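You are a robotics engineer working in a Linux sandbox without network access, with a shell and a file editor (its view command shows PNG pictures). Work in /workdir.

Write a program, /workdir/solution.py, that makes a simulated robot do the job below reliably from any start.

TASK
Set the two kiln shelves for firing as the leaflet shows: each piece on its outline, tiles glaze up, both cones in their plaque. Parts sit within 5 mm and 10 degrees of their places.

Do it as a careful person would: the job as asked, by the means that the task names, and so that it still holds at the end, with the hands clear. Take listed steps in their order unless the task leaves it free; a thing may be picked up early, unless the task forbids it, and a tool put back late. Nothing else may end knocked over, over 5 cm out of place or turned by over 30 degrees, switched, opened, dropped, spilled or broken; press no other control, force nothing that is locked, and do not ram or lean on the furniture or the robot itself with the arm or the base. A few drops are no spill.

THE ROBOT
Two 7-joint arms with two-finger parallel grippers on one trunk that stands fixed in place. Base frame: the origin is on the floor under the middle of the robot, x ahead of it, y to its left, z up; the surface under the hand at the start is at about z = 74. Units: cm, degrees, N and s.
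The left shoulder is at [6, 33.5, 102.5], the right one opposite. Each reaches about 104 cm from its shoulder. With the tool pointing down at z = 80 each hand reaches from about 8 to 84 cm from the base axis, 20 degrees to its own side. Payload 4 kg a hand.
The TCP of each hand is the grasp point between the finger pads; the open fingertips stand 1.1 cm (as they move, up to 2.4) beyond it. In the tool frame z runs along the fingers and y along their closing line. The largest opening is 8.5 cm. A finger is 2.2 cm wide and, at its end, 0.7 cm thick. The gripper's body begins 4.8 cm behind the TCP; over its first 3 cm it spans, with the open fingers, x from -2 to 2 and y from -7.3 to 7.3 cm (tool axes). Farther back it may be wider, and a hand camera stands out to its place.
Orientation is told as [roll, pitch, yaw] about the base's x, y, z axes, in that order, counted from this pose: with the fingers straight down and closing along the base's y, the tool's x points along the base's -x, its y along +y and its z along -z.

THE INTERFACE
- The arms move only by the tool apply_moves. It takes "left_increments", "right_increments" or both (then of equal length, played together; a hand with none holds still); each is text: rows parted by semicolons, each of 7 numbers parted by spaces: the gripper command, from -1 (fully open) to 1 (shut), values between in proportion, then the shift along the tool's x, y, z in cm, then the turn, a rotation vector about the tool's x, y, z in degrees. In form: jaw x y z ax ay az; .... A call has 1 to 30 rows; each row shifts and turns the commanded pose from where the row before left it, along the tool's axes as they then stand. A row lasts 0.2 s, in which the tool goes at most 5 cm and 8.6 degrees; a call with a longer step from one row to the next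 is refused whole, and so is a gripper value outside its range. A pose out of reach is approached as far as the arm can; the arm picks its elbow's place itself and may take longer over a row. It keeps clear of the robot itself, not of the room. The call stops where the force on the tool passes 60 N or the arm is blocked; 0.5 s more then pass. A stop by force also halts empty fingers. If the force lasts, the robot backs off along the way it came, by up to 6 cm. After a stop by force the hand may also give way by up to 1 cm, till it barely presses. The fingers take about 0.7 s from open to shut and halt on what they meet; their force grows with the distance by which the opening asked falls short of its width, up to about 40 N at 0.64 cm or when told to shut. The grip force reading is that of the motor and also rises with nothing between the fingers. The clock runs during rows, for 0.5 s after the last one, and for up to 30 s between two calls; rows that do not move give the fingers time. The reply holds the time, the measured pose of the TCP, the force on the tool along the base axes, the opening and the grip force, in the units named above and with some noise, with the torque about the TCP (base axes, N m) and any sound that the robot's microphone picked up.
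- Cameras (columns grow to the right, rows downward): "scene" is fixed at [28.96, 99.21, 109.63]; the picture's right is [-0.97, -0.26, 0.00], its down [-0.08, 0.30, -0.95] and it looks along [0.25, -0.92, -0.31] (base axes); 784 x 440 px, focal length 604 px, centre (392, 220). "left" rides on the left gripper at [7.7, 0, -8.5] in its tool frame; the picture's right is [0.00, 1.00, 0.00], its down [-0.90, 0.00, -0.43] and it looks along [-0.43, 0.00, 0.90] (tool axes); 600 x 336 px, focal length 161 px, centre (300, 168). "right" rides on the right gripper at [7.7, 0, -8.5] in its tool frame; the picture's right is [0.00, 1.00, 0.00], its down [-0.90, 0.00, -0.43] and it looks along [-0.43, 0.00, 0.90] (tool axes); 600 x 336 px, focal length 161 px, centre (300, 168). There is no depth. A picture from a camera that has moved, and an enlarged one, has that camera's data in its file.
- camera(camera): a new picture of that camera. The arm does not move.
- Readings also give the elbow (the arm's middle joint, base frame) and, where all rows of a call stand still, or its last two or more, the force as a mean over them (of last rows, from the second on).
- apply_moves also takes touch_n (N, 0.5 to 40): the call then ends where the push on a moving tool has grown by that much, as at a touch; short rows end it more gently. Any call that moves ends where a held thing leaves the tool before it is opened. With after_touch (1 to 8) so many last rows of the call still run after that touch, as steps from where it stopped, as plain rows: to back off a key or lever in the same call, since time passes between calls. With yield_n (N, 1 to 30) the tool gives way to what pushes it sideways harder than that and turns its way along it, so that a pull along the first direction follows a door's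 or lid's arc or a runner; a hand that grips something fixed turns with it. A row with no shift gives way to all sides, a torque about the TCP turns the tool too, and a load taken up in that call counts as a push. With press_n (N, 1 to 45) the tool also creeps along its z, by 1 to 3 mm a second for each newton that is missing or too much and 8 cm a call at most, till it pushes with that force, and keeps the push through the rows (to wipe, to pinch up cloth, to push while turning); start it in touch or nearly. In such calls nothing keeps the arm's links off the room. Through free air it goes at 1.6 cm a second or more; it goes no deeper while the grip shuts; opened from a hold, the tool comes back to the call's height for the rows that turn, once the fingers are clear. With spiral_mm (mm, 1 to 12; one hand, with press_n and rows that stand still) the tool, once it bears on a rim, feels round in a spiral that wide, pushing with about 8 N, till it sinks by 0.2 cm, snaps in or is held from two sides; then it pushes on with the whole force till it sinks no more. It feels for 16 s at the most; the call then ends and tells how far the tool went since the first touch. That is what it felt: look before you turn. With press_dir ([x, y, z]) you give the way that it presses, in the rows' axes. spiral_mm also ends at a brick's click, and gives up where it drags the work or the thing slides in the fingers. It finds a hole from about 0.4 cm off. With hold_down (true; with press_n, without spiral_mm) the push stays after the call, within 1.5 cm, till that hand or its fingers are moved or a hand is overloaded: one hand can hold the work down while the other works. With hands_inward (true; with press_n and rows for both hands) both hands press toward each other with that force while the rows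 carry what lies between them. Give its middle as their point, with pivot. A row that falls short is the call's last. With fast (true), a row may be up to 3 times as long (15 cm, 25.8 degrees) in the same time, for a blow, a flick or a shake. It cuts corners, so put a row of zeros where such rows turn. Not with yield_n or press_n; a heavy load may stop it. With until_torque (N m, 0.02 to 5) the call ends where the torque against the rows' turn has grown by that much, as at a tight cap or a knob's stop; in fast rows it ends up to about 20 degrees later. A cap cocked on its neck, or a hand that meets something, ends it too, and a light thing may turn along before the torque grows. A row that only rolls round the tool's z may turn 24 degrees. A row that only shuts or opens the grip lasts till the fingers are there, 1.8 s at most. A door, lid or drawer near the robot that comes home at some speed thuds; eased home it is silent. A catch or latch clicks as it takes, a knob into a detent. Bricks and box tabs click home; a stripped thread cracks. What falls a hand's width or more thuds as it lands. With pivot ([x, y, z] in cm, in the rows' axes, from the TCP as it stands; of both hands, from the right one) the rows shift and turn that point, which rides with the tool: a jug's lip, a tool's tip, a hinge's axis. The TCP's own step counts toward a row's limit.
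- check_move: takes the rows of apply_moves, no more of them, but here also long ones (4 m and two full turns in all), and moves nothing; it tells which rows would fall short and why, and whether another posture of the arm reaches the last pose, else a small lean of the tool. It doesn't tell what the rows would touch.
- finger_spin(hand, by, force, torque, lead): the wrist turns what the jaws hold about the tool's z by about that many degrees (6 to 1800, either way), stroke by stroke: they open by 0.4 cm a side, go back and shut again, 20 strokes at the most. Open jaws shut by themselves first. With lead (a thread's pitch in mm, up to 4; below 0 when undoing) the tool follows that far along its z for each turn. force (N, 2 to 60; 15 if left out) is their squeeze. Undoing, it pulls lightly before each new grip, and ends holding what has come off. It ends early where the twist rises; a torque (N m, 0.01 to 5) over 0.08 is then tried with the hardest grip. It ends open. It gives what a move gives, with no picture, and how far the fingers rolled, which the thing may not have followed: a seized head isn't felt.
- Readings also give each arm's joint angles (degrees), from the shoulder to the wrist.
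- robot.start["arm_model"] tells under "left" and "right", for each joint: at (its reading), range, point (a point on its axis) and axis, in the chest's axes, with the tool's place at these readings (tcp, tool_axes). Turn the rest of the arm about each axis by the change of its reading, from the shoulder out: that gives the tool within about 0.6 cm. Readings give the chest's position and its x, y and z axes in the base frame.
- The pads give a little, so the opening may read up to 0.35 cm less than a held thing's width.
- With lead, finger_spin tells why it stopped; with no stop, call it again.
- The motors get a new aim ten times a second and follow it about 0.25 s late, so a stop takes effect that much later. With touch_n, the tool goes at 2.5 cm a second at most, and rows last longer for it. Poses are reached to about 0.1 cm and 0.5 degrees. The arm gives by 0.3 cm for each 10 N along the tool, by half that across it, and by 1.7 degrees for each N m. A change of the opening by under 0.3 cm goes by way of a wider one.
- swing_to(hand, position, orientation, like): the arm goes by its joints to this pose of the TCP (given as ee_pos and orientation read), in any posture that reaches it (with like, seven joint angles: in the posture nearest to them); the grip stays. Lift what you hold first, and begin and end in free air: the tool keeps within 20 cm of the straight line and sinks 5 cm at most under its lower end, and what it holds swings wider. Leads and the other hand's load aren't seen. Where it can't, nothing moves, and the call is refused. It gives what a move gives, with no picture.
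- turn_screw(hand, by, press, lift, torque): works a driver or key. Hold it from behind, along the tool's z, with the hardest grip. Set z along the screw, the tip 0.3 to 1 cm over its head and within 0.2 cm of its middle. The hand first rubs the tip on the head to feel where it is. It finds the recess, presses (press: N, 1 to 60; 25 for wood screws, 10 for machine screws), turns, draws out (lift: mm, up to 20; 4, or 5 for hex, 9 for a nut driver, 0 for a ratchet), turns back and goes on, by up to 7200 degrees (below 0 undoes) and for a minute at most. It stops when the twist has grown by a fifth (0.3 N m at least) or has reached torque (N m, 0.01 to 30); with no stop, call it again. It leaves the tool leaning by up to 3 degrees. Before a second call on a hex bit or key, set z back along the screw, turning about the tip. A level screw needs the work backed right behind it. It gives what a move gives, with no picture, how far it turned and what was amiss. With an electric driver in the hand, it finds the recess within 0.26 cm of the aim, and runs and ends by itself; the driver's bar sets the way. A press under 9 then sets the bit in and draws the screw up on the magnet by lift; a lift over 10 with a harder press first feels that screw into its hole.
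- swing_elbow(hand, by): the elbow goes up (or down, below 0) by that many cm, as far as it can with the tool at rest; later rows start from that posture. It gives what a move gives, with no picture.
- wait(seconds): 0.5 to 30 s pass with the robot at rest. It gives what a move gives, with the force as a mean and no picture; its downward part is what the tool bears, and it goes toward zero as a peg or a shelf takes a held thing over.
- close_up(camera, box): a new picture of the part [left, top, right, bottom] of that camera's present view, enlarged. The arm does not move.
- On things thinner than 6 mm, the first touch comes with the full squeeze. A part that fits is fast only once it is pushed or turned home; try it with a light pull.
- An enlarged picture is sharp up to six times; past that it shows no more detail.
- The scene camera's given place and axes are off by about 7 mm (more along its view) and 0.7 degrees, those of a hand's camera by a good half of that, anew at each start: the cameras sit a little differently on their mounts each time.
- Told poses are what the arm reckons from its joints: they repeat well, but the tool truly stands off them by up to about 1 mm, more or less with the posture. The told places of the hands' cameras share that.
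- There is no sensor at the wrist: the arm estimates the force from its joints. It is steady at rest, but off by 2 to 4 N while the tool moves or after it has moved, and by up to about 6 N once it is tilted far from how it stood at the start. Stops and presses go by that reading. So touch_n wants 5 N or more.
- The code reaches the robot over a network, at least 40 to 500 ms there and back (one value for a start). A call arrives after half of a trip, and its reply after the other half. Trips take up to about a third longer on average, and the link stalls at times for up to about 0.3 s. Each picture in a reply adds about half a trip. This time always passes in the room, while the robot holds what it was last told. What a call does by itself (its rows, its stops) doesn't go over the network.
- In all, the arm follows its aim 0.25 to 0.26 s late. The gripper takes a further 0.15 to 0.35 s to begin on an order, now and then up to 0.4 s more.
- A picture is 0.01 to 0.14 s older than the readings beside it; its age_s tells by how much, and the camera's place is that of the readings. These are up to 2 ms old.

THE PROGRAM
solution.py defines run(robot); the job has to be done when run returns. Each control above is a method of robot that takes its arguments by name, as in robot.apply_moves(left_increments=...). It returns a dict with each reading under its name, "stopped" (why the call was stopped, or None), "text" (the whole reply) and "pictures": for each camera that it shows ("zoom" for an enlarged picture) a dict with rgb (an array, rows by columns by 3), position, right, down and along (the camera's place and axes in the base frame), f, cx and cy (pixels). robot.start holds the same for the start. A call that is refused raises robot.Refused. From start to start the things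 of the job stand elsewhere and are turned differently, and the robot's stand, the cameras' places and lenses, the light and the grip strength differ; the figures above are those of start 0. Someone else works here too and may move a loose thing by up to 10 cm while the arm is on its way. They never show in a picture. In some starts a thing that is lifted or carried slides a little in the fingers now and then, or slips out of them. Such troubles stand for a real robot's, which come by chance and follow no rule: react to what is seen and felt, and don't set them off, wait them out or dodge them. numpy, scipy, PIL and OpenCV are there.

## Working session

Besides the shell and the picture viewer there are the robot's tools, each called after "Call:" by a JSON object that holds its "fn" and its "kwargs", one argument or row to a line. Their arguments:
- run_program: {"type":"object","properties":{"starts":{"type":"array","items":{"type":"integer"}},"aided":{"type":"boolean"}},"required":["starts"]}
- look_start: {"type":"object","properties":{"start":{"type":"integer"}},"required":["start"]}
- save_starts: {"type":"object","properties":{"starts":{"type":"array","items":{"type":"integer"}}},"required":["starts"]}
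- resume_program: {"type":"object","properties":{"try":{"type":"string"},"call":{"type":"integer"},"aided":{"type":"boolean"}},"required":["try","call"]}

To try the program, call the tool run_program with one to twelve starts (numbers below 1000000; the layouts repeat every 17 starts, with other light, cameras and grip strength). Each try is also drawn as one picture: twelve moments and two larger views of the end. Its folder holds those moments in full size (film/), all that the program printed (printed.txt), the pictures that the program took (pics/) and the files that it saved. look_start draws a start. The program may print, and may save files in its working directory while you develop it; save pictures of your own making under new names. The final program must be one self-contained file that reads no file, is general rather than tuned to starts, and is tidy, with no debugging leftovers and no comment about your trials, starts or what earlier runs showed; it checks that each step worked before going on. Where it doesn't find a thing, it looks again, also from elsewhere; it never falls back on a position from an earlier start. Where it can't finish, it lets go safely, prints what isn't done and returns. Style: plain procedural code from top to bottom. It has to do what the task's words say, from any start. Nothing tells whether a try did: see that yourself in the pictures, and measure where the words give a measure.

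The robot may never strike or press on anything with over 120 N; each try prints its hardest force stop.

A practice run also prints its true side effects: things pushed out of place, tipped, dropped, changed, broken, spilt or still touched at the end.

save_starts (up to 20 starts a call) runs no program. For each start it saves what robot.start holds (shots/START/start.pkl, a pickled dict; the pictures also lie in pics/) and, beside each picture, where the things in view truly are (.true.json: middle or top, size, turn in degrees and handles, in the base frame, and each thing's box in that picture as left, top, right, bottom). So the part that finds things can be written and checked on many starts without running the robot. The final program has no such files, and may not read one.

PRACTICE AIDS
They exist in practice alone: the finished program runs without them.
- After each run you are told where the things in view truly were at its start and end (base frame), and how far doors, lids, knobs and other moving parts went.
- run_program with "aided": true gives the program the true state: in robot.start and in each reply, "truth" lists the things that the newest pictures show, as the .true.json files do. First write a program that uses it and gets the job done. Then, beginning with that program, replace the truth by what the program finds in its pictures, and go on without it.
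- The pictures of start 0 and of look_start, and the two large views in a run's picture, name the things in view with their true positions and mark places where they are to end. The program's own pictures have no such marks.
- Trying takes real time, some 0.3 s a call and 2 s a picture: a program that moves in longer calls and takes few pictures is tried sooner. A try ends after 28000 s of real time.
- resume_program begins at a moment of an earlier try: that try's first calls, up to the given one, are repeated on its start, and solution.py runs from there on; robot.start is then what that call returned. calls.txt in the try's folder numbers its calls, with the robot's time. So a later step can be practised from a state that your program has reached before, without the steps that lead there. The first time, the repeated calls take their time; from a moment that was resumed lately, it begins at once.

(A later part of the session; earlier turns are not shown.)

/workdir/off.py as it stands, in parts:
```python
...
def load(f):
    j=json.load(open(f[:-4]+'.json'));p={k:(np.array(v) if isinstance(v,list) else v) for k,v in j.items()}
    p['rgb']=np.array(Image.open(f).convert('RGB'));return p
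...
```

```bash
cd /workdir && cat geo.py && cat kin0.py && cat lib1.py && cat off.py && cat mont.py
```

```text
exec(open('p1_geom.py').read());exec(open('p2_see.py').read())
from off import load
import glob
from PIL import Image
MOUNT={'left':np.eye(4),'right':np.eye(4)}
CAM=pose(7.7,0,-8.4,0,-25.5,0)@pose(yaw=90)
def gripper(gap):
    g=gap/2;tip=np.sqrt(5.75**2-(g-0.57)**2)-3.3
    def bar(x,*yz): return solid([[s*x,y,z] for y,z in yz for s in (1,-1)])
    side=[bar(1.1,(g,tip),(g+0.75,tip),(g,tip-3.8),(g+0.75,tip-3.8)),
          bar(0.9,(g+.3,tip-1.4),(g+1.4,tip-1.9),(g+3.1,tip-4.9),(g+3.1,tip-5.6),(g+.3,tip-5)),
          bar(1.95,(g+0.15,tip-4.2),(g+0.8,tip-3.8),(g+1.4,tip-4.5),(2.2,-8),(0.7,-7.4)),
          bar(1.4,(g+2,tip-5),(g+3.1,tip-5),(6.9,-8.5),(6.2,-9.4),(3,-9))]
    return side+placed(pose(yaw=180),side)+[solid(rect(6,6,-6.3),polygon(10,4.5,-12))]
def mk(f,h,gap=8.5):
    p=load(f);T=np.eye(4);T[:3]=np.c_[p['right'],p['down'],p['along'],p['position']]
    u,_,vt=np.linalg.svd(T[:3,:3]);T[:3,:3]=u@vt
    return dict(rgb=p['rgb'],image=cv2.GaussianBlur(p['rgb'].astype(np.float32),(0,0),0.9),told=T,hand=h,f=p['f'],centre=np.array([p['cx'],p['cy']])-PIX,gripper=placed(T@inv(CAM),gripper(gap)))
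PIX=0.5
def draw(v,items,scale=2,grip=False):
    im=cv2.resize(v['rgb'],None,fx=scale,fy=scale,interpolation=cv2.INTER_CUBIC)
    for form,T in items:
        _,uv,_,_=contour(v,form,T,())
        for p in uv: cv2.circle(im,tuple((((p+.5)*scale-.5)*16).astype(int)),14,(255,0,0),-1,cv2.LINE_AA,4)
    if grip:
        for s in v['gripper']:
            c=s['corners'];c=c[carry(inv(eye(v)),c)[:,2]>0.2]
            if len(c)>2: cv2.polylines(im,[cv2.convexHull(np.clip(project(v,c)*scale,-3000,3000).astype(np.int32))],True,(0,255,0),1)
    return im
def bottom(a=5.78,b=6.67,c=11.77,d=5.57,R=3.02,s=2.92):
    L=[]
    for x,y in [(0,b/2),(0,-b/2)]+[(i*a,j*b) for i in (1,-1) for j in (-1,0,1)]: L+=ring(polygon(6,R,2.2,x,y))
    for i in (1,-1):
        for j in (1,-1): L+=ring(rect(s,s,2.2,i*c,j*d))
    return shape([solid(rect(30,22,0),rect(30,22,2.2))],ring(rect(30,22,2.2)),0.7,L)
def upper(a=8.27,b=3.58,c=4.17,l=10.28,w=5.2,w2=2.03,pl=11.25,pw=3.52):
    L=ring(rect(pw,pl,1.5))
    for i in (1,-1): L+=ring(rect(l,w,1.5,i*a,-i*b))+ring(rect(l,w2,1.5,i*a,i*c))
    return shape([solid(rect(28,15,0),rect(28,15,1.5))],ring(rect(28,15,1.5)),0.7,L)
def calib(views,form,T,hand):
    x=np.zeros(10)
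    for reach in (1.0,0.6,.3,.2,.12,.1):
        def at(y):
            MOUNT[hand]=twist(y[:6]);return T@twist(np.r_[y[6:9],0,0,y[9]])
        found=[find_edges(v,form,at(x),reach) for v in views]
        w=np.concatenate([e['weight'] for e in found])
        def res(y):
            P=at(y);return np.concatenate([misses(e,P) for e in found])
        x=solve(res,w,x,[.5,.5,.5,.6,.6,.6,5,5,1,5],reach/2)
    r=res(x);print(hand,x.round(3),'rms',np.sqrt(np.mean(r[w>.5]**2)).round(3),[np.std(misses(e,at(x))[e['weight']>.5]).round(3) for e in found],at(x)[:3,3].round(2),yaw_of(at(x)).round(2))
    return at(x)
fs=sorted(glob.glob('runs/009_start0/pics/*zoom.png'))
V=[mk(f,'right' if i<9 else 'left') for i,f in enumerate(fs)]
TB=calib(V[:5],bottom(),pose(58,-14.5,74,-89),'right')
TU=calib(V[9:14],upper(),pose(49.9,23,77.5,-67),'left')
if __name__=='__main__':
    print(CAM.round(2))
    for v in V[:5]: T,q,n=refine([v],bottom(),TB,[1,1,1,3,3,3]);print(untwist(inv(TB)@T).round(2),round(q,2),n)
    for v in V[9:14]: T,q,n=refine([v],upper(),TU,[1,1,1,3,3,3]);print(untwist(inv(TU)@T).round(2),round(q,2),n)
    full=mk(sorted(glob.glob('runs/009_start0/pics/*right.png'))[1],'right')
    Image.fromarray(np.vstack([draw(V[3],[(bottom(),TB)]),draw(full,[(bottom(),TB),(upper(),TU)],grip=True)])).save('my/m.png')
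import pickle,numpy as np
from scipy.spatial.transform import Rotation as Rot
d=pickle.load(open('shots/0/start.pkl','rb'))
R0=np.diag([-1.,1,-1])
def E(r,p,y): return Rot.from_euler('xyz',[r,p,y],degrees=True).as_matrix()@R0
def fk(h,q):
    m=d['arm_model'][h];R=np.eye(3);t=np.array(d['chest position']);ax=[];pt=[]
    for a,p,q0,qi in zip(m['axis'],m['point'],m['at'],q):
        a=np.array(a)/np.linalg.norm(a);p=np.array(p)
        ax.append(R@a);pt.append(R@p+t)
        Ri=Rot.from_rotvec(a*(qi-q0),degrees=True).as_matrix()
        t=t+R@(p-Ri@p);R=R@Ri
    return R@m['tcp']+t,R@np.array(m['tool_axes']).T,np.array(ax),np.array(pt)
def track(h,q,p1,R1,n=20):
    q=np.array(q,float);p0,Ra,_,_=fk(h,q);rv=Rot.from_matrix(R1@Ra.T).as_rotvec()
    for s in list(np.arange(1,n+1)/n)+[1,1]:
        pt=p0+(np.array(p1)-p0)*s;Rt=Rot.from_rotvec(rv*s).as_matrix()@Ra
        for k in range(2):
            p,R,ax,pts=fk(h,q)
            J=np.vstack([np.cross(ax,p-pts).T/100,ax.T])
            e=np.r_[(pt-p)/100,Rot.from_matrix(Rt@R.T).as_rotvec()]
            q+=np.degrees(J.T@np.linalg.solve(J@J.T+1e-5*np.eye(6),e))
    return q
if __name__=='__main__':
    q=d['left_joint angles']
    for p,e,act in [([26,20,95],(0,0,0),[-7.5, -1.5, -38.7, 127.3, -1.1, 53.8, 149.3]),([26,20,90.2],(0,-18.8,0),[-13.4, -5.1, -59.0, 144.9, 21.0, 26.0, 115.8]),([26,20,95],(0,0,0),[-9.1, -1.5, -39.9, 127.3, -1.5, 53.7, 150.3]),([50,23,92],(0,0,0),[-6.5, 30.0, -28.7, 95.6, 16.6, 59.0, 152.1]),([50,23,92],(0,25,0),[-4.0, 46.9, -28.3, 69.6, 11.9, 91.3, 157.4]),([58,50,86],(0,10,0),[-34.6, 55.3, -40.7, 66.1, 33.8, 80.3, 175.6])]:
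        print(track('left',q,p,E(*e)).round(1),act);q=act
    print(track('right',d['right_joint angles'],[54,-14.5,92],E(0,20,0)).round(1),[-3.8, 59.8, -58.9, 57.6, 34.4, 98.4, 136.8])
    print(track('left',d['left_joint angles'],[43.65,37.73,95],E(0,0,113)).round(1))
import numpy as np
from scipy.spatial.transform import Rotation as Rot
R0=np.diag([-1.,1,-1]);Z=np.array([0,0,1.])
S={};CMD={}
def E(r,p,y): return Rot.from_euler('xyz',[r,p,y],degrees=True).as_matrix()@R0
def pose(h):
    r=S['r']
    return np.array(r[h+'_ee_pos']), E(*r[h+'_orientation'])
def init(robot):
    S['r']=robot.start;S['robot']=robot
    for h in ('left','right'): CMD[h]=pose(h)
def rep(r,hs):
    for h in hs:
        print('  ',h,r[h+'_ee_pos'],r[h+'_orientation'],np.round(r[h+'_joint angles']).astype(int).tolist(),'F',r[h+'_contact_force'],'T',r[h+'_wrist_torque'],'gap',r[h+'_finger_gap'],'err',np.round(pose(h)[0]-CMD[h][0],2))
    print('  ',r['clock'],[l for l in r['text'].split('\n') if not l.startswith(('left_','right_','chest','clock')) and 'allow' not in l],[ (t['centre'],t['yaw'],t['tilt']) for t in r.get('truth',[]) if t['name']=='upper shelf'])
def play(paths,jaw,**kw):
    args={}
    for h,ps in paths.items():
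        p0,Ra=CMD[h];rows=[]
        for p,R in ps:
            rows.append(' '.join('%.4f'%v for v in [jaw,*(Ra.T@(p-p0)),*Rot.from_matrix(Ra.T@R).as_rotvec(degrees=True)]));p0,Ra=p,R
        args[h+'_increments']=';'.join(rows);CMD[h]=(p0,Ra)
    S['r']=r=S['robot'].apply_moves(**args,**kw)
    rep(r,paths)
    if r['stopped'] or 'out of reach' in r['text']:
        for h in paths: CMD[h]=pose(h)
def go(h,p,e,jaw=-1,**kw):
    p0,Ra=CMD[h];p=np.array(p,float)
    e0=Rot.from_matrix(Ra@R0).as_euler('xyz',degrees=True)
    c=180 if h=='left' else -180
    e0[2]=(e0[2]-c+(-140 if 0 else 0)+180+(30 if h=='left' else -30))%360-180+c-(30 if h=='left' else -30)
    e=np.array(e,float)
    n=int(max(1,np.ceil(np.linalg.norm(p-p0)/4),np.ceil(np.linalg.norm(e-e0)/8)))
    ps=[(p0+(p-p0)*s,E(*(e0+(e-e0)*s))) for s in np.arange(1,n+1)/n]
    for k in range(0,n,30): play({h:ps[k:k+30]},jaw,**kw)
def cam(h): return S['robot'].camera(camera=h)['pictures'][h]
def proj(pic,P):
    d=np.asarray(P,float)-pic['position']
    z=d@pic['along']
    return np.stack([pic['cx']+pic['f']*(d@pic['right'])/z,pic['cy']+pic['f']*(d@pic['down'])/z],-1)
def zoom(cam,pic,P,w):
    u,v=proj(pic,P);H,W=pic['rgb'].shape[:2];h=w*H/W
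    u=np.clip(u,w/2,W-w/2);v=np.clip(v,h/2,H-h/2)
    return S['robot'].close_up(camera=cam,box=[int(u-w/2),int(v-h/2),int(u+w/2),int(v+h/2)])['pictures']['zoom']
import json,glob,numpy as np,cv2
from PIL import Image
def load(f):
    j=json.load(open(f[:-4]+'.json'));p={k:(np.array(v) if isinstance(v,list) else v) for k,v in j.items()}
    p['rgb']=np.array(Image.open(f).convert('RGB'));return p
def proj(pic,P):
    d=np.asarray(P,float)-pic['position'];z=d@pic['along']
    return np.stack([pic['cx']+pic['f']*(d@pic['right'])/z,pic['cy']+pic['f']*(d@pic['down'])/z],-1)
def back(pic,uv,z):
    uv=np.asarray(uv,float)
    d=pic['along']+((uv[...,:1]-pic['cx'])*pic['right']+(uv[...,1:]-pic['cy'])*pic['down'])/pic['f']
    return pic['position']+d*((z-pic['position'][2])/d[...,2:])
import sys,glob
from PIL import Image,ImageDraw
def mont(fs,out,cols=3,w=600,h=336):
    im=Image.new('RGB',(w*cols,h*((len(fs)+cols-1)//cols)))
    for j,f in enumerate(fs):
        a=Image.open(f).convert('RGB'); a=a.resize((w,int(a.size[1]*w/a.size[0]))) if a.size[0]!=w else a
        ImageDraw.Draw(a).text((2,2),f.split('/')[-1],fill=(255,0,255))
        im.paste(a,((j%cols)*w,(j//cols)*h))
    im.save(out)
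if __name__=='__main__':
    cols=int(sys.argv[1]);w=int(sys.argv[2])
    mont(sys.argv[3:],'my/m.png',cols,w,int(w*0.562))
```

```bash
cd /workdir && cat solution.py; ls runs runs/009_start0 runs/009_start0/pics; ls start0 start0/pics pics; python3 -c "
import json
print(json.dumps(json.load(open('shots/0/pics/000_scene.true.json')))[:3000])"
```

```text
import numpy as np
from scipy.spatial.transform import Rotation as Rot
R0=np.diag([-1.,1,-1]);Z=np.array([0,0,1.])
S={};CMD={}
def E(r,p,y): return Rot.from_euler('xyz',[r,p,y],degrees=True).as_matrix()@R0
def pose(h):
    r=S['r']
    return np.array(r[h+'_ee_pos']), E(*r[h+'_orientation'])
def init(robot):
    S['r']=robot.start;S['robot']=robot
    for h in ('left','right'): CMD[h]=pose(h)
def rep(r,hs):
    for h in hs:
        print('  ',h,r[h+'_ee_pos'],r[h+'_orientation'],np.round(r[h+'_joint angles']).astype(int).tolist(),'F',r[h+'_contact_force'],'T',r[h+'_wrist_torque'],'gap',r[h+'_finger_gap'],'err',np.round(pose(h)[0]-CMD[h][0],2))
    print('  ',r['clock'],[l for l in r['text'].split('\n') if not l.startswith(('left_','right_','chest','clock')) and 'allow' not in l],[ (t['centre'],t['yaw'],t['tilt']) for t in r.get('truth',[]) if t['name']=='upper shelf'])
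def play(paths,jaw,**kw):
    args={}
    for h,ps in paths.items():
        p0,Ra=CMD[h];rows=[]
        for p,R in ps:
            rows.append(' '.join('%.4f'%v for v in [jaw,*(Ra.T@(p-p0)),*Rot.from_matrix(Ra.T@R).as_rotvec(degrees=True)]));p0,Ra=p,R
        args[h+'_increments']=';'.join(rows);CMD[h]=(p0,Ra)
    S['r']=r=S['robot'].apply_moves(**args,**kw)
    if r['stopped'] or 'out of reach' in r['text']: rep(r,paths)
    if r['stopped'] or 'out of reach' in r['text']:
        for h in paths: CMD[h]=pose(h)
def go(h,p,e,jaw=-1,**kw):
    p0,Ra=CMD[h];p=np.array(p,float)
    e0=Rot.from_matrix(Ra@R0).as_euler('xyz',degrees=True)
    c=180 if h=='left' else -180
    e0[2]=(e0[2]-c+(-140 if 0 else 0)+180+(30 if h=='left' else -30))%360-180+c-(30 if h=='left' else -30)
    e=np.array(e,float)
    n=int(max(1,np.ceil(np.linalg.norm(p-p0)/4),np.ceil(np.linalg.norm(e-e0)/8)))
    ps=[(p0+(p-p0)*s,E(*(e0+(e-e0)*s))) for s in np.arange(1,n+1)/n]
    for k in range(0,n,30): play({h:ps[k:k+30]},jaw,**kw)
def cam(h): return S['robot'].camera(camera=h)['pictures'][h]
def proj(pic,P):
    d=np.asarray(P,float)-pic['position']
    z=d@pic['along']
    return np.stack([pic['cx']+pic['f']*(d@pic['right'])/z,pic['cy']+pic['f']*(d@pic['down'])/z],-1)
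def zoom(cam,pic,P,w):
    u,v=proj(pic,P);H,W=pic['rgb'].shape[:2];h=w*H/W
    u=np.clip(u,w/2,W-w/2);v=np.clip(v,h/2,H-h/2)
    return S['robot'].close_up(camera=cam,box=[int(u-w/2),int(v-h/2),int(u+w/2),int(v+h/2)])['pictures']['zoom']
import pickle
LOG=[]
def view(h,P,dist,yaw,pitch,w=None):
    R=E(0,pitch,yaw)
    ax=R@np.array([-0.62,0,0.785]) if dist<0 else R@np.array([-0.30,0,0.954])
    c=np.array(P)-ax*abs(dist)
    go(h,c-R@np.array([7.7,0,-8.5]),(0,pitch,yaw))
    r=S['robot'].camera(camera=h);p=r['pictures'][h]
    z=zoom(h,p,P,w) if w else None
    LOG.append(dict(h=h,pic=p,zoom=z,r={k:v for k,v in S['r'].items() if k!='pictures'},truth=r.get('truth'),P=P))
    return r
def run(robot):
    init(robot)
    go('left',[35,45,98],(0,0,180))
    for yaw,pitch,d in [(-180,25,30),(-90,15,28),(-260,15,28),(-180,0,24),(-60,0,24)]:
        view('right',[58,-14.5,76.2],d,yaw,pitch,300)
    for yaw,pitch in [(-180,0),(-90,0)]:
        view('right',[45.8,-35.8,75],17,yaw,pitch,150)
    for yaw,pitch in [(-180,10),(-90,0)]:
        view('right',[68.7,-37.6,77],21,yaw,pitch,150)
    go('right',[35,-45,98],(0,0,-180))
    for yaw,pitch,d in [(180,25,28),(100,15,26),(270,15,26),(180,0,22),(60,0,22)]:
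        view('left',[49.9,23,79],d,yaw,pitch,300)
    for yaw,pitch in [(100,0),(190,0),(280,0),(190,18)]:
        r=view('left',[44.3,43.3,77],21,yaw,pitch,150)
        print([t for t in r['truth'] if t['name'] in ('witness cone',) or 'pla' in t['name']])
    for yaw,pitch in [(100,0),(190,0),(280,0),(190,18)]:
        r=view('left',[62,55,75],21,yaw,pitch,200)
        print([t for t in r['truth'] if t['name'] in ('witness cone',) or 'pla' in t['name']])
    for yaw,pitch in [(110,0),(190,10)]:
        r=view('left',[71,25,75],22,yaw,pitch,250)
    pickle.dump(LOG,open('my/geo0.pkl','wb'))
runs:
002_start0
003_start0
004_start0
005_start0
006_start0
007_start0
008_start0
009_start0

runs/009_start0:
calls.txt
film
film.png
pics
printed.txt
solution.py

runs/009_start0/pics:
000_left.json
000_left.png
000_right.json
000_right.png
000_scene.json
000_scene.png
005_right.json
005_right.png
006_zoom.json
006_zoom.png
008_right.json
008_right.png
009_zoom.json
009_zoom.png
012_right.json
012_right.png
013_zoom.json
013_zoom.png
015_right.json
015_right.png
016_zoom.json
016_zoom.png
019_right.json
019_right.png
020_zoom.json
020_zoom.png
022_right.json
022_right.png
023_zoom.json
023_zoom.png
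026_right.json
026_right.png
027_zoom.json
027_zoom.png
029_right.json
029_right.png
030_zoom.json
030_zoom.png
033_right.json
033_right.png
034_zoom.json
034_zoom.png
038_left.json
038_left.png
039_zoom.json
039_zoom.png
041_left.json
041_left.png
042_zoom.json
042_zoom.png
045_left.json
045_left.png
046_zoom.json
046_zoom.png
048_left.json
048_left.png
049_zoom.json
049_zoom.png
052_left.json
052_left.png
053_zoom.json
053_zoom.png
055_left.json
055_left.png
056_zoom.json
056_zoom.png
059_left.json
059_left.png
060_zoom.json
060_zoom.png
062_left.json
062_left.png
063_zoom.json
063_zoom.png
066_left.json
066_left.png
067_zoom.json
067_zoom.png
069_left.json
069_left.png
070_zoom.json
070_zoom.png
073_left.json
073_left.png
074_zoom.json
074_zoom.png
076_left.json
076_left.png
077_zoom.json
077_zoom.png
080_left.json
080_left.png
081_zoom.json
081_zoom.png
083_left.json
083_left.png
084_zoom.json
084_zoom.png
087_left.json
087_left.png
088_zoom.json
088_zoom.png
pics:

start0:
pics

start0/pics:
000_left.json
000_left.png
000_right.json
000_right.png
000_scene.json
000_scene.png
{"time_s": 0.0, "things": [{"name": "bottom shelf", "centre": [58.0, -14.5, 75.1], "size": [30.0, 22.0, 2.2], "yaw": -89.0, "tilt": 0, "foot_top_z": [74.0, 76.2], "box": [323, 173, 465, 232]}, {"name": "upper shelf", "centre": [49.9, 23.0, 78.2], "size": [28.0, 15.0, 1.5], "yaw": -67.0, "tilt": 0, "foot_top_z": [77.5, 79.0], "box": [333, 216, 471, 308]}, {"name": "small hexagon", "centre": [40.5, -23.6, 74.5], "size": [5.9, 5.1, 1.0], "yaw": -2.0, "tilt": 0, "foot_top_z": [74.0, 75.1], "box": [478, 189, 507, 201]}, {"name": "small hexagon", "centre": [69.3, -55.6, 74.5], "size": [5.9, 5.1, 1.0], "yaw": 91.0, "tilt": 0, "foot_top_z": [74.0, 75.1], "box": [387, 152, 407, 161]}, {"name": "small hexagon",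 "centre": [75.9, -27.3, 74.5], "size": [5.9, 5.1, 1.0], "yaw": -124.0, "tilt": 0, "foot_top_z": [74.0, 75.0], "box": [336, 176, 350, 187]}, {"name": "small hexagon", "centre": [45.8, -35.8, 74.5], "size": [5.9, 5.1, 1.0], "yaw": -137.0, "tilt": 0, "foot_top_z": [74.0, 75.0], "box": [463, 174, 487, 184]}, {"name": "small hexagon", "centre": [44.0, -45.9, 74.5], "size": [5.9, 5.1, 1.0], "yaw": 149.0, "tilt": 0, "foot_top_z": [74.0, 75.0], "box": [476, 165, 498, 174]}, {"name": "small hexagon", "centre": [60.3, -41.5, 74.5], "size": [5.9, 5.1, 1.0], "yaw": 56.0, "tilt": 0, "foot_top_z": [74.0, 75.0], "box": [406, 166, 429, 175]}, {"name": "small hexagon", "centre": [70.8, -46.4, 74.5], "size": [5.9, 5.1, 1.0], "yaw": 178.0, "tilt": 0, "foot_top_z": [74.0, 75.1], "box": [371, 160, 393, 168]}, {"name": "small hexagon", "centre": [87.4, -44.4, 74.5], "size": [5.9, 5.1, 1.0], "yaw": 101.0, "tilt": 0, "foot_top_z": [74.0, 75.1], "box": [307, 158, 329, 167]}, {"name": "shelf prop", "centre": [68.7, -37.6, 76.5], "size": [2.8, 2.8, 5.1], "yaw": 119.0, "tilt": 0, "foot_top_z": [74.0, 79.1], "box": [373, 152, 387, 174]}, {"name": "shelf prop", "centre": [75.1, -0.7, 76.5], "size": [2.8, 2.8, 5.1], "yaw": -137.0, "tilt": 0, "foot_top_z": [74.0, 79.1], "box": [283, 191, 302, 222]}, {"name": "shelf prop", "centre": [74.5, -17.0, 76.5], "size": [2.8, 2.8, 5.1], "yaw": -29.0, "tilt": 0, "foot_top_z": [74.0, 79.1], "box": [318, 170, 337, 198]}, {"name": "shelf prop", "centre": [70.5, 6.8, 76.5], "size": [2.8, 2.8, 5.1], "yaw": -159.0, "tilt": 0, "foot_top_z": [74.0, 79.1], "box": [291, 204, 310, 237]}, {"name": "small oblong", "centre": [75.1, 46.4, 74.5], "size": [10.2, 5.1, 1.0], "yaw": 95.0, "tilt": 0, "foot_top_z": [74.0, 75.0], "box": [81, 314, 174, 369]}, {"name": "short liner", "centre":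 [80.7, 36.8, 74.5], "size": [10.2, 1.9, 1.0], "yaw": -92.0, "tilt": 0, "foot_top_z": [74.0, 75.0], "box": [108, 280, 171, 321]}]}
```

View /workdir/start0/pics/000_scene.png

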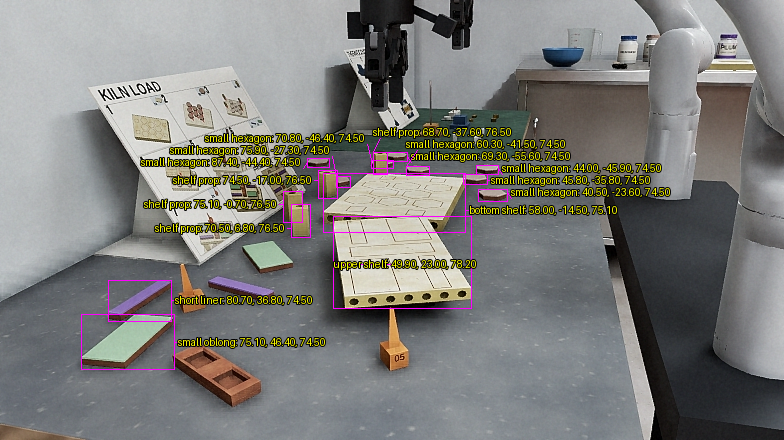

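```bash
cd /workdir && python3 mont.py 3 600 $(ls runs/009_start0/pics/*left.png runs/009_start0/pics/*right.png | head -18)
```

```text
(no output)
```

View /workdir/my/m.png

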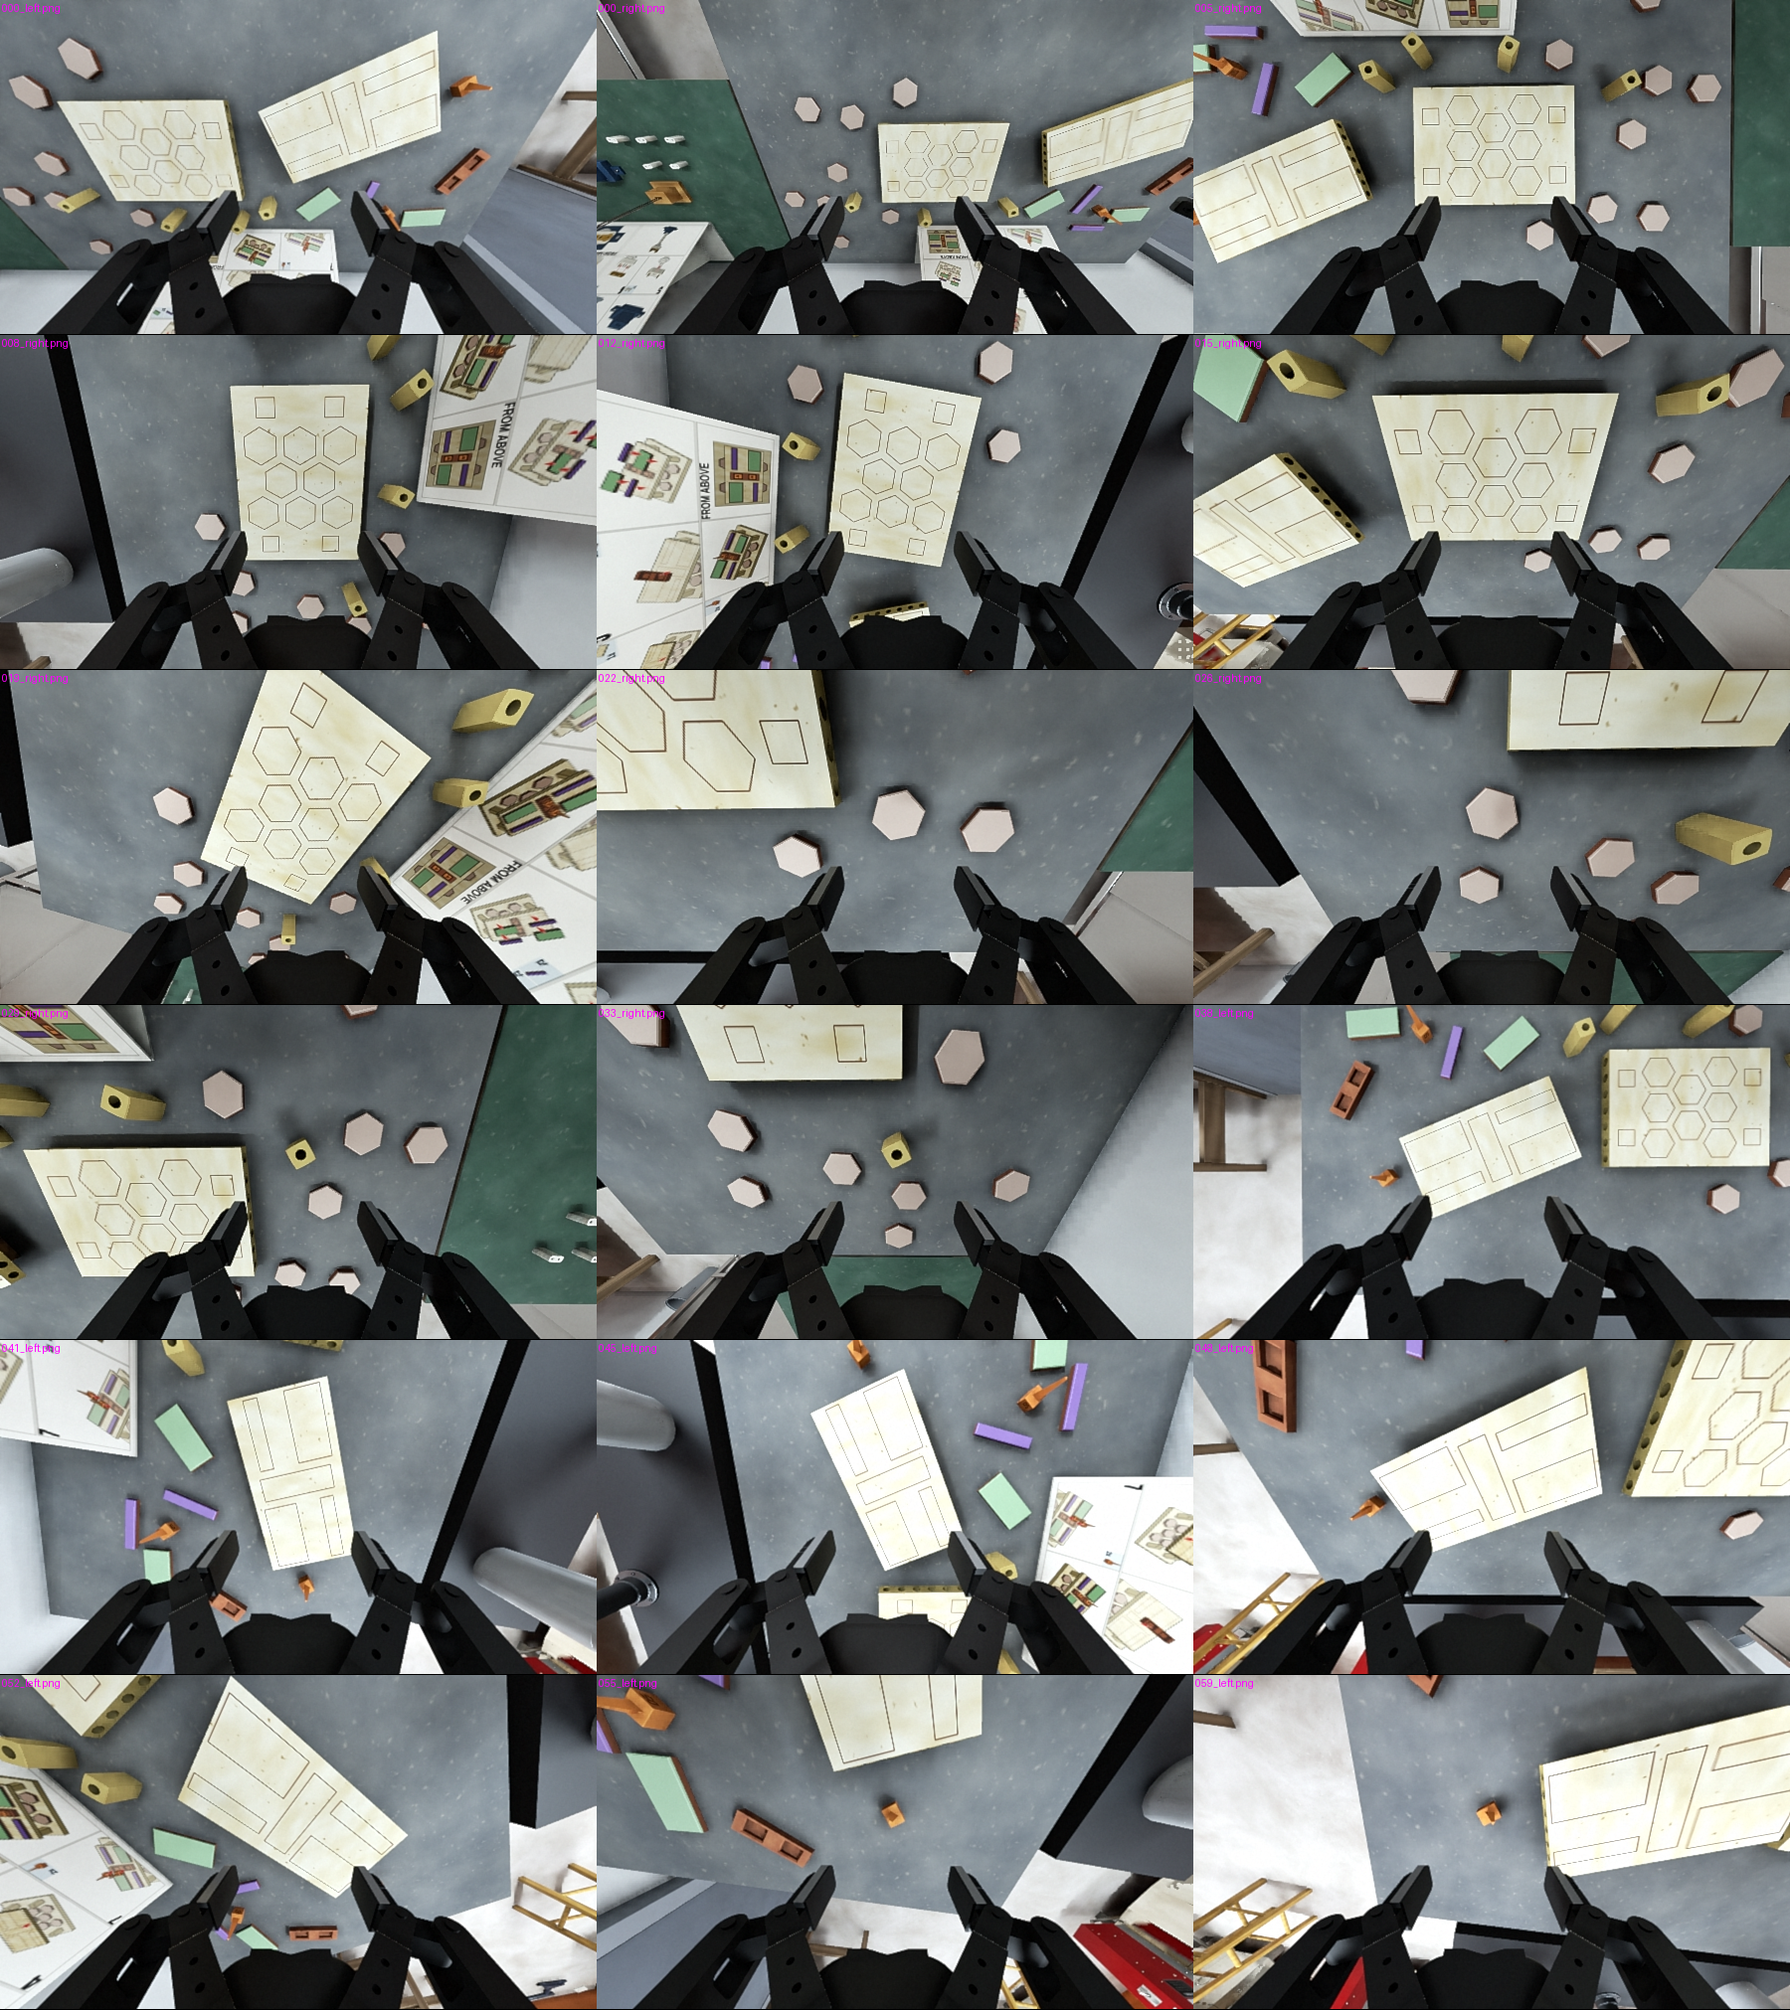

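```bash
cd /workdir && cut -c1-230 runs/008_start0/printed.txt | head -60; cat runs/009_start0/pics/005_right.json; python3 -c "
import pickle
d=pickle.load(open('shots/0/start.pkl','rb'));print(d['arm_model']['left']['range'],d['arm_model']['right']['range']);print(d['pictures']['left'].keys())"
```

```text
   left [43.66, 37.63, 88.51] [0.0, 12.1, 113.1] [-24, 22, -9, 116, -13, 42, 92] F [-0.2, -0.4, 1.3] T [0.22, -0.1, 0.15] gap 8.53 err [-0.02 -0.01  0.02]
   3.6 [] [([49.9, 23.0, 78.2], -67.0, 0)]
   right [56.04, 8.45, 88.48] [-0.3, 11.9, -67.3] [18, 59, -44, 53, 27, 74, 63] F [0.7, 0.4, -1.1] T [-0.06, 0.09, -0.03] gap 8.53 err [-0.08  0.09 -0.01]
   6.3 [] [([49.9, 23.0, 78.2], -67.0, 0)]
   left [43.7, 37.6, 76.46] [0.2, 12.1, 112.9] [-25, 38, -12, 121, -14, 21, 96] F [0.7, 0.4, 1.6] T [-0.08, -0.12, 0.2] gap 8.53 err [ 0.02 -0.04 -0.03]
   right [56.17, 8.36, 76.5] [-0.2, 11.9, -67.1] [18, 67, -40, 59, 29, 60, 62] F [2.0, 0.1, 1.1] T [-0.08, 0.39, -0.11] gap 8.53 err [0.05 0.   0.01]
   8.5 [] [([49.9, 23.0, 78.2], -67.0, 0)]
   left [44.02, 36.75, 76.49] [0.1, 12.0, 112.8] [-23, 38, -10, 121, -16, 20, 97] F [-0.3, 3.3, 1.3] T [-0.15, -0.15, 0.0] gap 8.53 err [-0.05  0.03  0.  ]
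   right [55.77, 9.28, 76.55] [-0.2, 11.9, -67.1] [19, 67, -40, 59, 29, 60, 62] F [2.5, -0.2, 0.1] T [-0.09, 0.32, 0.04] gap 8.53 err [0.04 0.   0.06]
   9.9 [] [([49.9, 23.0, 78.2], -67.0, 0)]
   left [44.07, 36.65, 76.51] [0.1, 12.0, 112.9] [-23, 38, -10, 121, -16, 21, 97] F [-4.6, 10.0, 2.1] T [-0.07, -0.2, -0.1] gap 8.53 err [-0.2   0.39  0.02]
   right [55.83, 9.2, 76.52] [-0.2, 11.8, -67.2] [19, 67, -40, 59, 29, 60, 62] F [5.1, -6.6, 1.2] T [-0.14, 0.32, 0.14] gap 8.53 err [ 0.3  -0.54  0.03]
   11.3 [] [([49.9, 22.9, 78.2], -67.0, 0)]
   left [44.1, 36.57, 83.83] [0.2, 12.0, 113.0] [-21, 27, -8, 118, -14, 34, 93] F [-2.8, 8.5, -2.7] T [-0.08, 0.0, -0.11] gap 8.53 err [-0.17  0.31 -0.16]
   right [55.87, 9.11, 83.69] [-0.3, 11.6, -67.2] [19, 62, -43, 56, 28, 68, 62] F [4.9, -9.4, -5.1] T [0.23, 0.28, 0.14] gap 8.53 err [ 0.34 -0.63 -0.3 ]
   13.9 [] [([50.0, 22.8, 85.5], -67.0, 0)]
   left [57.69, 0.51, 83.64] [0.1, 11.6, 91.1] [23, 48, -8, 74, -6, 53, 64] F [-1.1, 9.2, -3.0] T [-0.07, -0.06, -0.06] gap 8.53 err [-0.06  0.6  -0.35]
   right [58.26, -29.46, 83.8] [-0.1, 11.9, -89.2] [-27, 50, -43, 86, 24, 55, 72] F [3.4, -8.2, -3.6] T [0.04, 0.53, -0.18] gap 8.53 err [ 0.01 -0.55 -0.19]
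   21.0 [] [([57.9, -14.5, 85.3], -89.0, 1)]
   left [57.66, -0.83, 83.7] [0.2, 11.6, 50.2] [20, 56, -16, 60, 2, 68, 99] F [5.4, 7.1, -3.2] T [0.12, 0.06, 0.09] gap 8.53 err [ 0.4   0.63 -0.29]
   right [38.38, -23.8, 83.75] [-0.6, 11.6, -130.4] [-16, 24, -30, 132, 13, 19, 26] F [-3.4, -6.8, -4.2] T [-0.06, 0.25, -0.16] gap 8.53 err [-0.36 -0.26 -0.24]
   27.6 [] [([48.0, -12.3, 85.1], -130.0, 1)]
   left [61.93, -7.15, 83.91] [0.0, 11.6, 19.7] [31, 80, -17, 2, 7, 105, 126] F [11.4, 3.3, -2.0] T [0.15, -0.05, 0.26] gap 8.53 err [-0.48  5.35 -0.08]
   right [33.52, -17.15, 83.72] [0.4, 11.4, -161.4] [34, 18, 1, 138, 12, 14, -25] F [-8.6, -4.1, -4.9] T [-0.1, 0.3, 0.38] gap 8.53 err [-0.07 -4.65 -0.27]
   31.8 ['left hand out of reach, approached as far as the arm can: row 18 (row 18: joint 4 at its end (1 is at the shoulder); short by 0.6 cm and 2.0 degrees)'] [([47.7, -12.2, 85.0], -161.0, 3)]
Traceback (most recent call last):
  File "solution.py", line 74, in run
    st=carry(st,[48,-12.5,85,-90,-0.5],30)
  File "solution.py", line 59, in carry
    play({h:[q[h][:2] for q in hs] for h in ('left','right')},-1,**kw)
    ~~~~^^^^^^^^^^^^^^^^^^^^^^^^^^^^^^^^^^^^^^^^^^^^^^^^^^^^^^^^^^^^^^
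  File "solution.py", line 23, in play
    S['r']=r=S['robot'].apply_moves(**args,**kw)
             ~~~~~~~~~~~~~~~~~~~~~~^^^^^^^^^^^^^
Refused: row 1 steps farther than a row can; nothing moved
{"position": [54.06, -14.46, 105.83], "right": [-0.0012, -1.0, -0.0012], "down": [-1.0, 0.0012, 0.0088], "along": [-0.0088, 0.0013, -1.0], "f": 161.3, "cx": 300.0, "cy": 168.0, "age_s": 0.041}[[-175.0, 175.0], [-126.0, 126.0], [-175.0, 175.0], [2.0, 145.0], [-175.0, 175.0], [-117.0, 117.0], [-175.0, 175.0]] [[-175.0, 175.0], [-126.0, 126.0], [-175.0, 175.0], [2.0, 145.0], [-175.0, 175.0], [-117.0, 117.0], [-175.0, 175.0]]
dict_keys(['position', 'right', 'down', 'along', 'f', 'cx', 'cy', 'age_s', 'rgb'])
```

```bash
cd /workdir && cat geo2.py geo3.py | cut -c1-260; python3 mont.py 3 600 runs/009_start0/pics/{023,030,056,060,063,067,070,074,085,084,088}_zoom.png 2>/dev/null || python3 mont.py 3 600 runs/009_start0/pics/{023,030,056,060,063,067,070,074,084}_zoom.png
```

```text
import geo
from geo import *
def dots8(segments,spacing):
    P=[a+(b-a)*(k+1)/9 for a,b in segments for k in range(8)];W=[(b-a)/norm(b-a) for a,b in segments for k in range(8)]
    return np.array(P).reshape(-1,3),np.array(W).reshape(-1,3)
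geo.dots=dots8
def pfit(views,fn,p0,T,sp=None,reaches=(.4,.3,.2,.12,.1,.08),zs=0.001):
    p0=np.array(p0,float);x=np.zeros(4+len(p0))
    at=lambda y:(fn(*(p0+y[4:])),T@twist(np.r_[y[:3],0,0,y[3]]))
    for reach in reaches:
        f,P=at(x);found=[];idx=[]
        for v in views:
            e=find_edges(v,f,P,reach)
            if e: found.append(e);idx.append(contour(v,f,P,())[0])
        w=np.concatenate([e['weight'] for e in found])
        def res(y):
            f,P=at(y);return np.concatenate([misses({**e,'points':f['points'][i]},P) for e,i in zip(found,idx)])
        x=solve(res,w,x,[2,2,zs,10]+list(sp or [.3]*len(p0)),reach/2)
    f,P=at(x);r=res(x);print(fn.__name__,(p0+x[4:]).round(3),P[:3,3].round(2),yaw_of(P).round(1),'med',np.median(abs(r[w>.5])).round(3))
    return f,P
def hexa(R=2.94,z=.85): a,b=polygon(6,R,0),polygon(6,R,z);return shape([solid(a,b)],prism(a,b),.3)
def box(l,w,z): a,b=rect(l,w,0),rect(l,w,z);return shape([solid(a,b)],prism(a,b),.3)
def prop(s,z,r): a,b=rect(s,s,0),rect(s,s,z);return shape([solid(a,b)],prism(a,b)+ring(polygon(12,r,z)),.3)
if __name__=='__main__':
    pfit(V[:5],bottom,[5.78,6.67,11.77,5.57,3.02,2.92],TB,zs=1)
    pfit(V[9:14],upper,[8.27,3.58,4.17,10.28,5.2,2.03,11.25,3.52],TU,zs=1)
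    a=pfit(V[5:7],hexa,[2.94,.85],pose(45.8,-35.8,74,-137))
    b=pfit(V[7:9],prop,[2.8,5.08,.68],pose(68.7,-37.6,74,119))
    c=pfit(V[22:24]+V[10:12],box,[10.16,5.08,.85],pose(71.1,18.9,74,-48))
    d=pfit(V[22:24]+V[10:12],box,[10.16,1.9,.85],pose(69.4,30.8,74,166))
    ims=[]
    for i in (14,15,16,17): ims.append(cv2.resize(V[i]['rgb'][40:240,200:400],None,fx=4,fy=4,interpolation=cv2.INTER_CUBIC))
    Image.fromarray(np.vstack([np.hstack(ims[:2]),np.hstack(ims[2:])])).save('my/m.png')
from geo2 import *
def cone(l,w,h,x0,r0,x1,r1,z1):
    a,b=rect(l,w,0),rect(l,w,h);c,d=polygon(3,r0,h,x0),polygon(3,r1,z1,x1)
    return shape([solid(a,b),solid(c,d)],prism(a,b)+prism(c,d)[3:],.3)
def plaque(l,w,h,l2,w2,px,pl,pw,cl,cw,cz):
    a,b=rect(l,w,0),rect(l2,w2,h);E=prism(a,b)
    for s in (1,-1): E+=ring(rect(pl,pw,cz,s*px))+ring(rect(cl,cw,h,s*px))
    f=shape([solid(rect(l,w,0),rect(l,w,.8))],E,.3);return f
c=pfit(V[14:18]+V[9:10]+V[12:13],cone,[2.6,2.1,1.9,0,.75,.6,.22,6.2],pose(44.3,43.3,73.9,-52),sp=[.3]*7+[.05])
p=pfit(V[18:22],plaque,[11.1,3.4,1.3,10.8,3.25,2.7,2.7,2.2,3.15,2.65,1],pose(61.66,50.66,73.9,152),reaches=(.3,.2,.12,.1,.08,.08))
ims=[draw(V[i],[c],4)[160:960,800:1600] for i in (15,16)]
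Image.fromarray(np.vstack([np.hstack(ims),draw(V[21],[p],4)[100:1300,700:2300]])).resize((1000,1250)).save('my/m.png')
c=pfit(V[14:18]+V[9:10]+V[12:13],cone,[2.8,2.2,1.8,0,.85,.62,.32,6.2],pose(44.33,43.27,73.9,-52),sp=[.3]*7+[.05],reaches=(.2,.2,.15,.12,.1,.08))
pfit(V[5:7],hexa,[2.94,.85],pose(45.8,-35.8,73.92,-137),zs=.001)
pfit(V[7:9],prop,[2.8,5.08,.68],pose(68.7,-37.6,73.92,119))
pfit(V[22:24],box,[10.16,5.08,.85],pose(71.1,18.9,73.88,-48),reaches=(.15,.1,.08))
pfit(V[22:24],box,[10.16,1.9,.85],pose(69.4,30.8,73.88,166),reaches=(.15,.1,.08))
ims=[draw(V[i],[c],4)[160:960,800:1600] for i in (14,15,16,17)]
Image.fromarray(np.vstack([np.hstack(ims[:2]),np.hstack(ims[2:])])).resize((1000,1000)).save('my/m.png')
f=cone(2.8,2.2,1.8,0.05,.8,.64,.27,6.2)
for i in (14,15,16,17,9,12):
    T,q,n=refine([V[i]],f,pose(44.37,43.28,73.9,-51.5),[1,1,0,0,0,10]);print(T[:3,3].round(2),yaw_of(T).round(1),q)
    pfit([V[i]],cone,[2.8,2.2,1.8,0.05,.8,.64,.27,6.2],T,sp=[.3,.3,.001,.3,.3,.3,.3,.001],reaches=(.1,.08))
```

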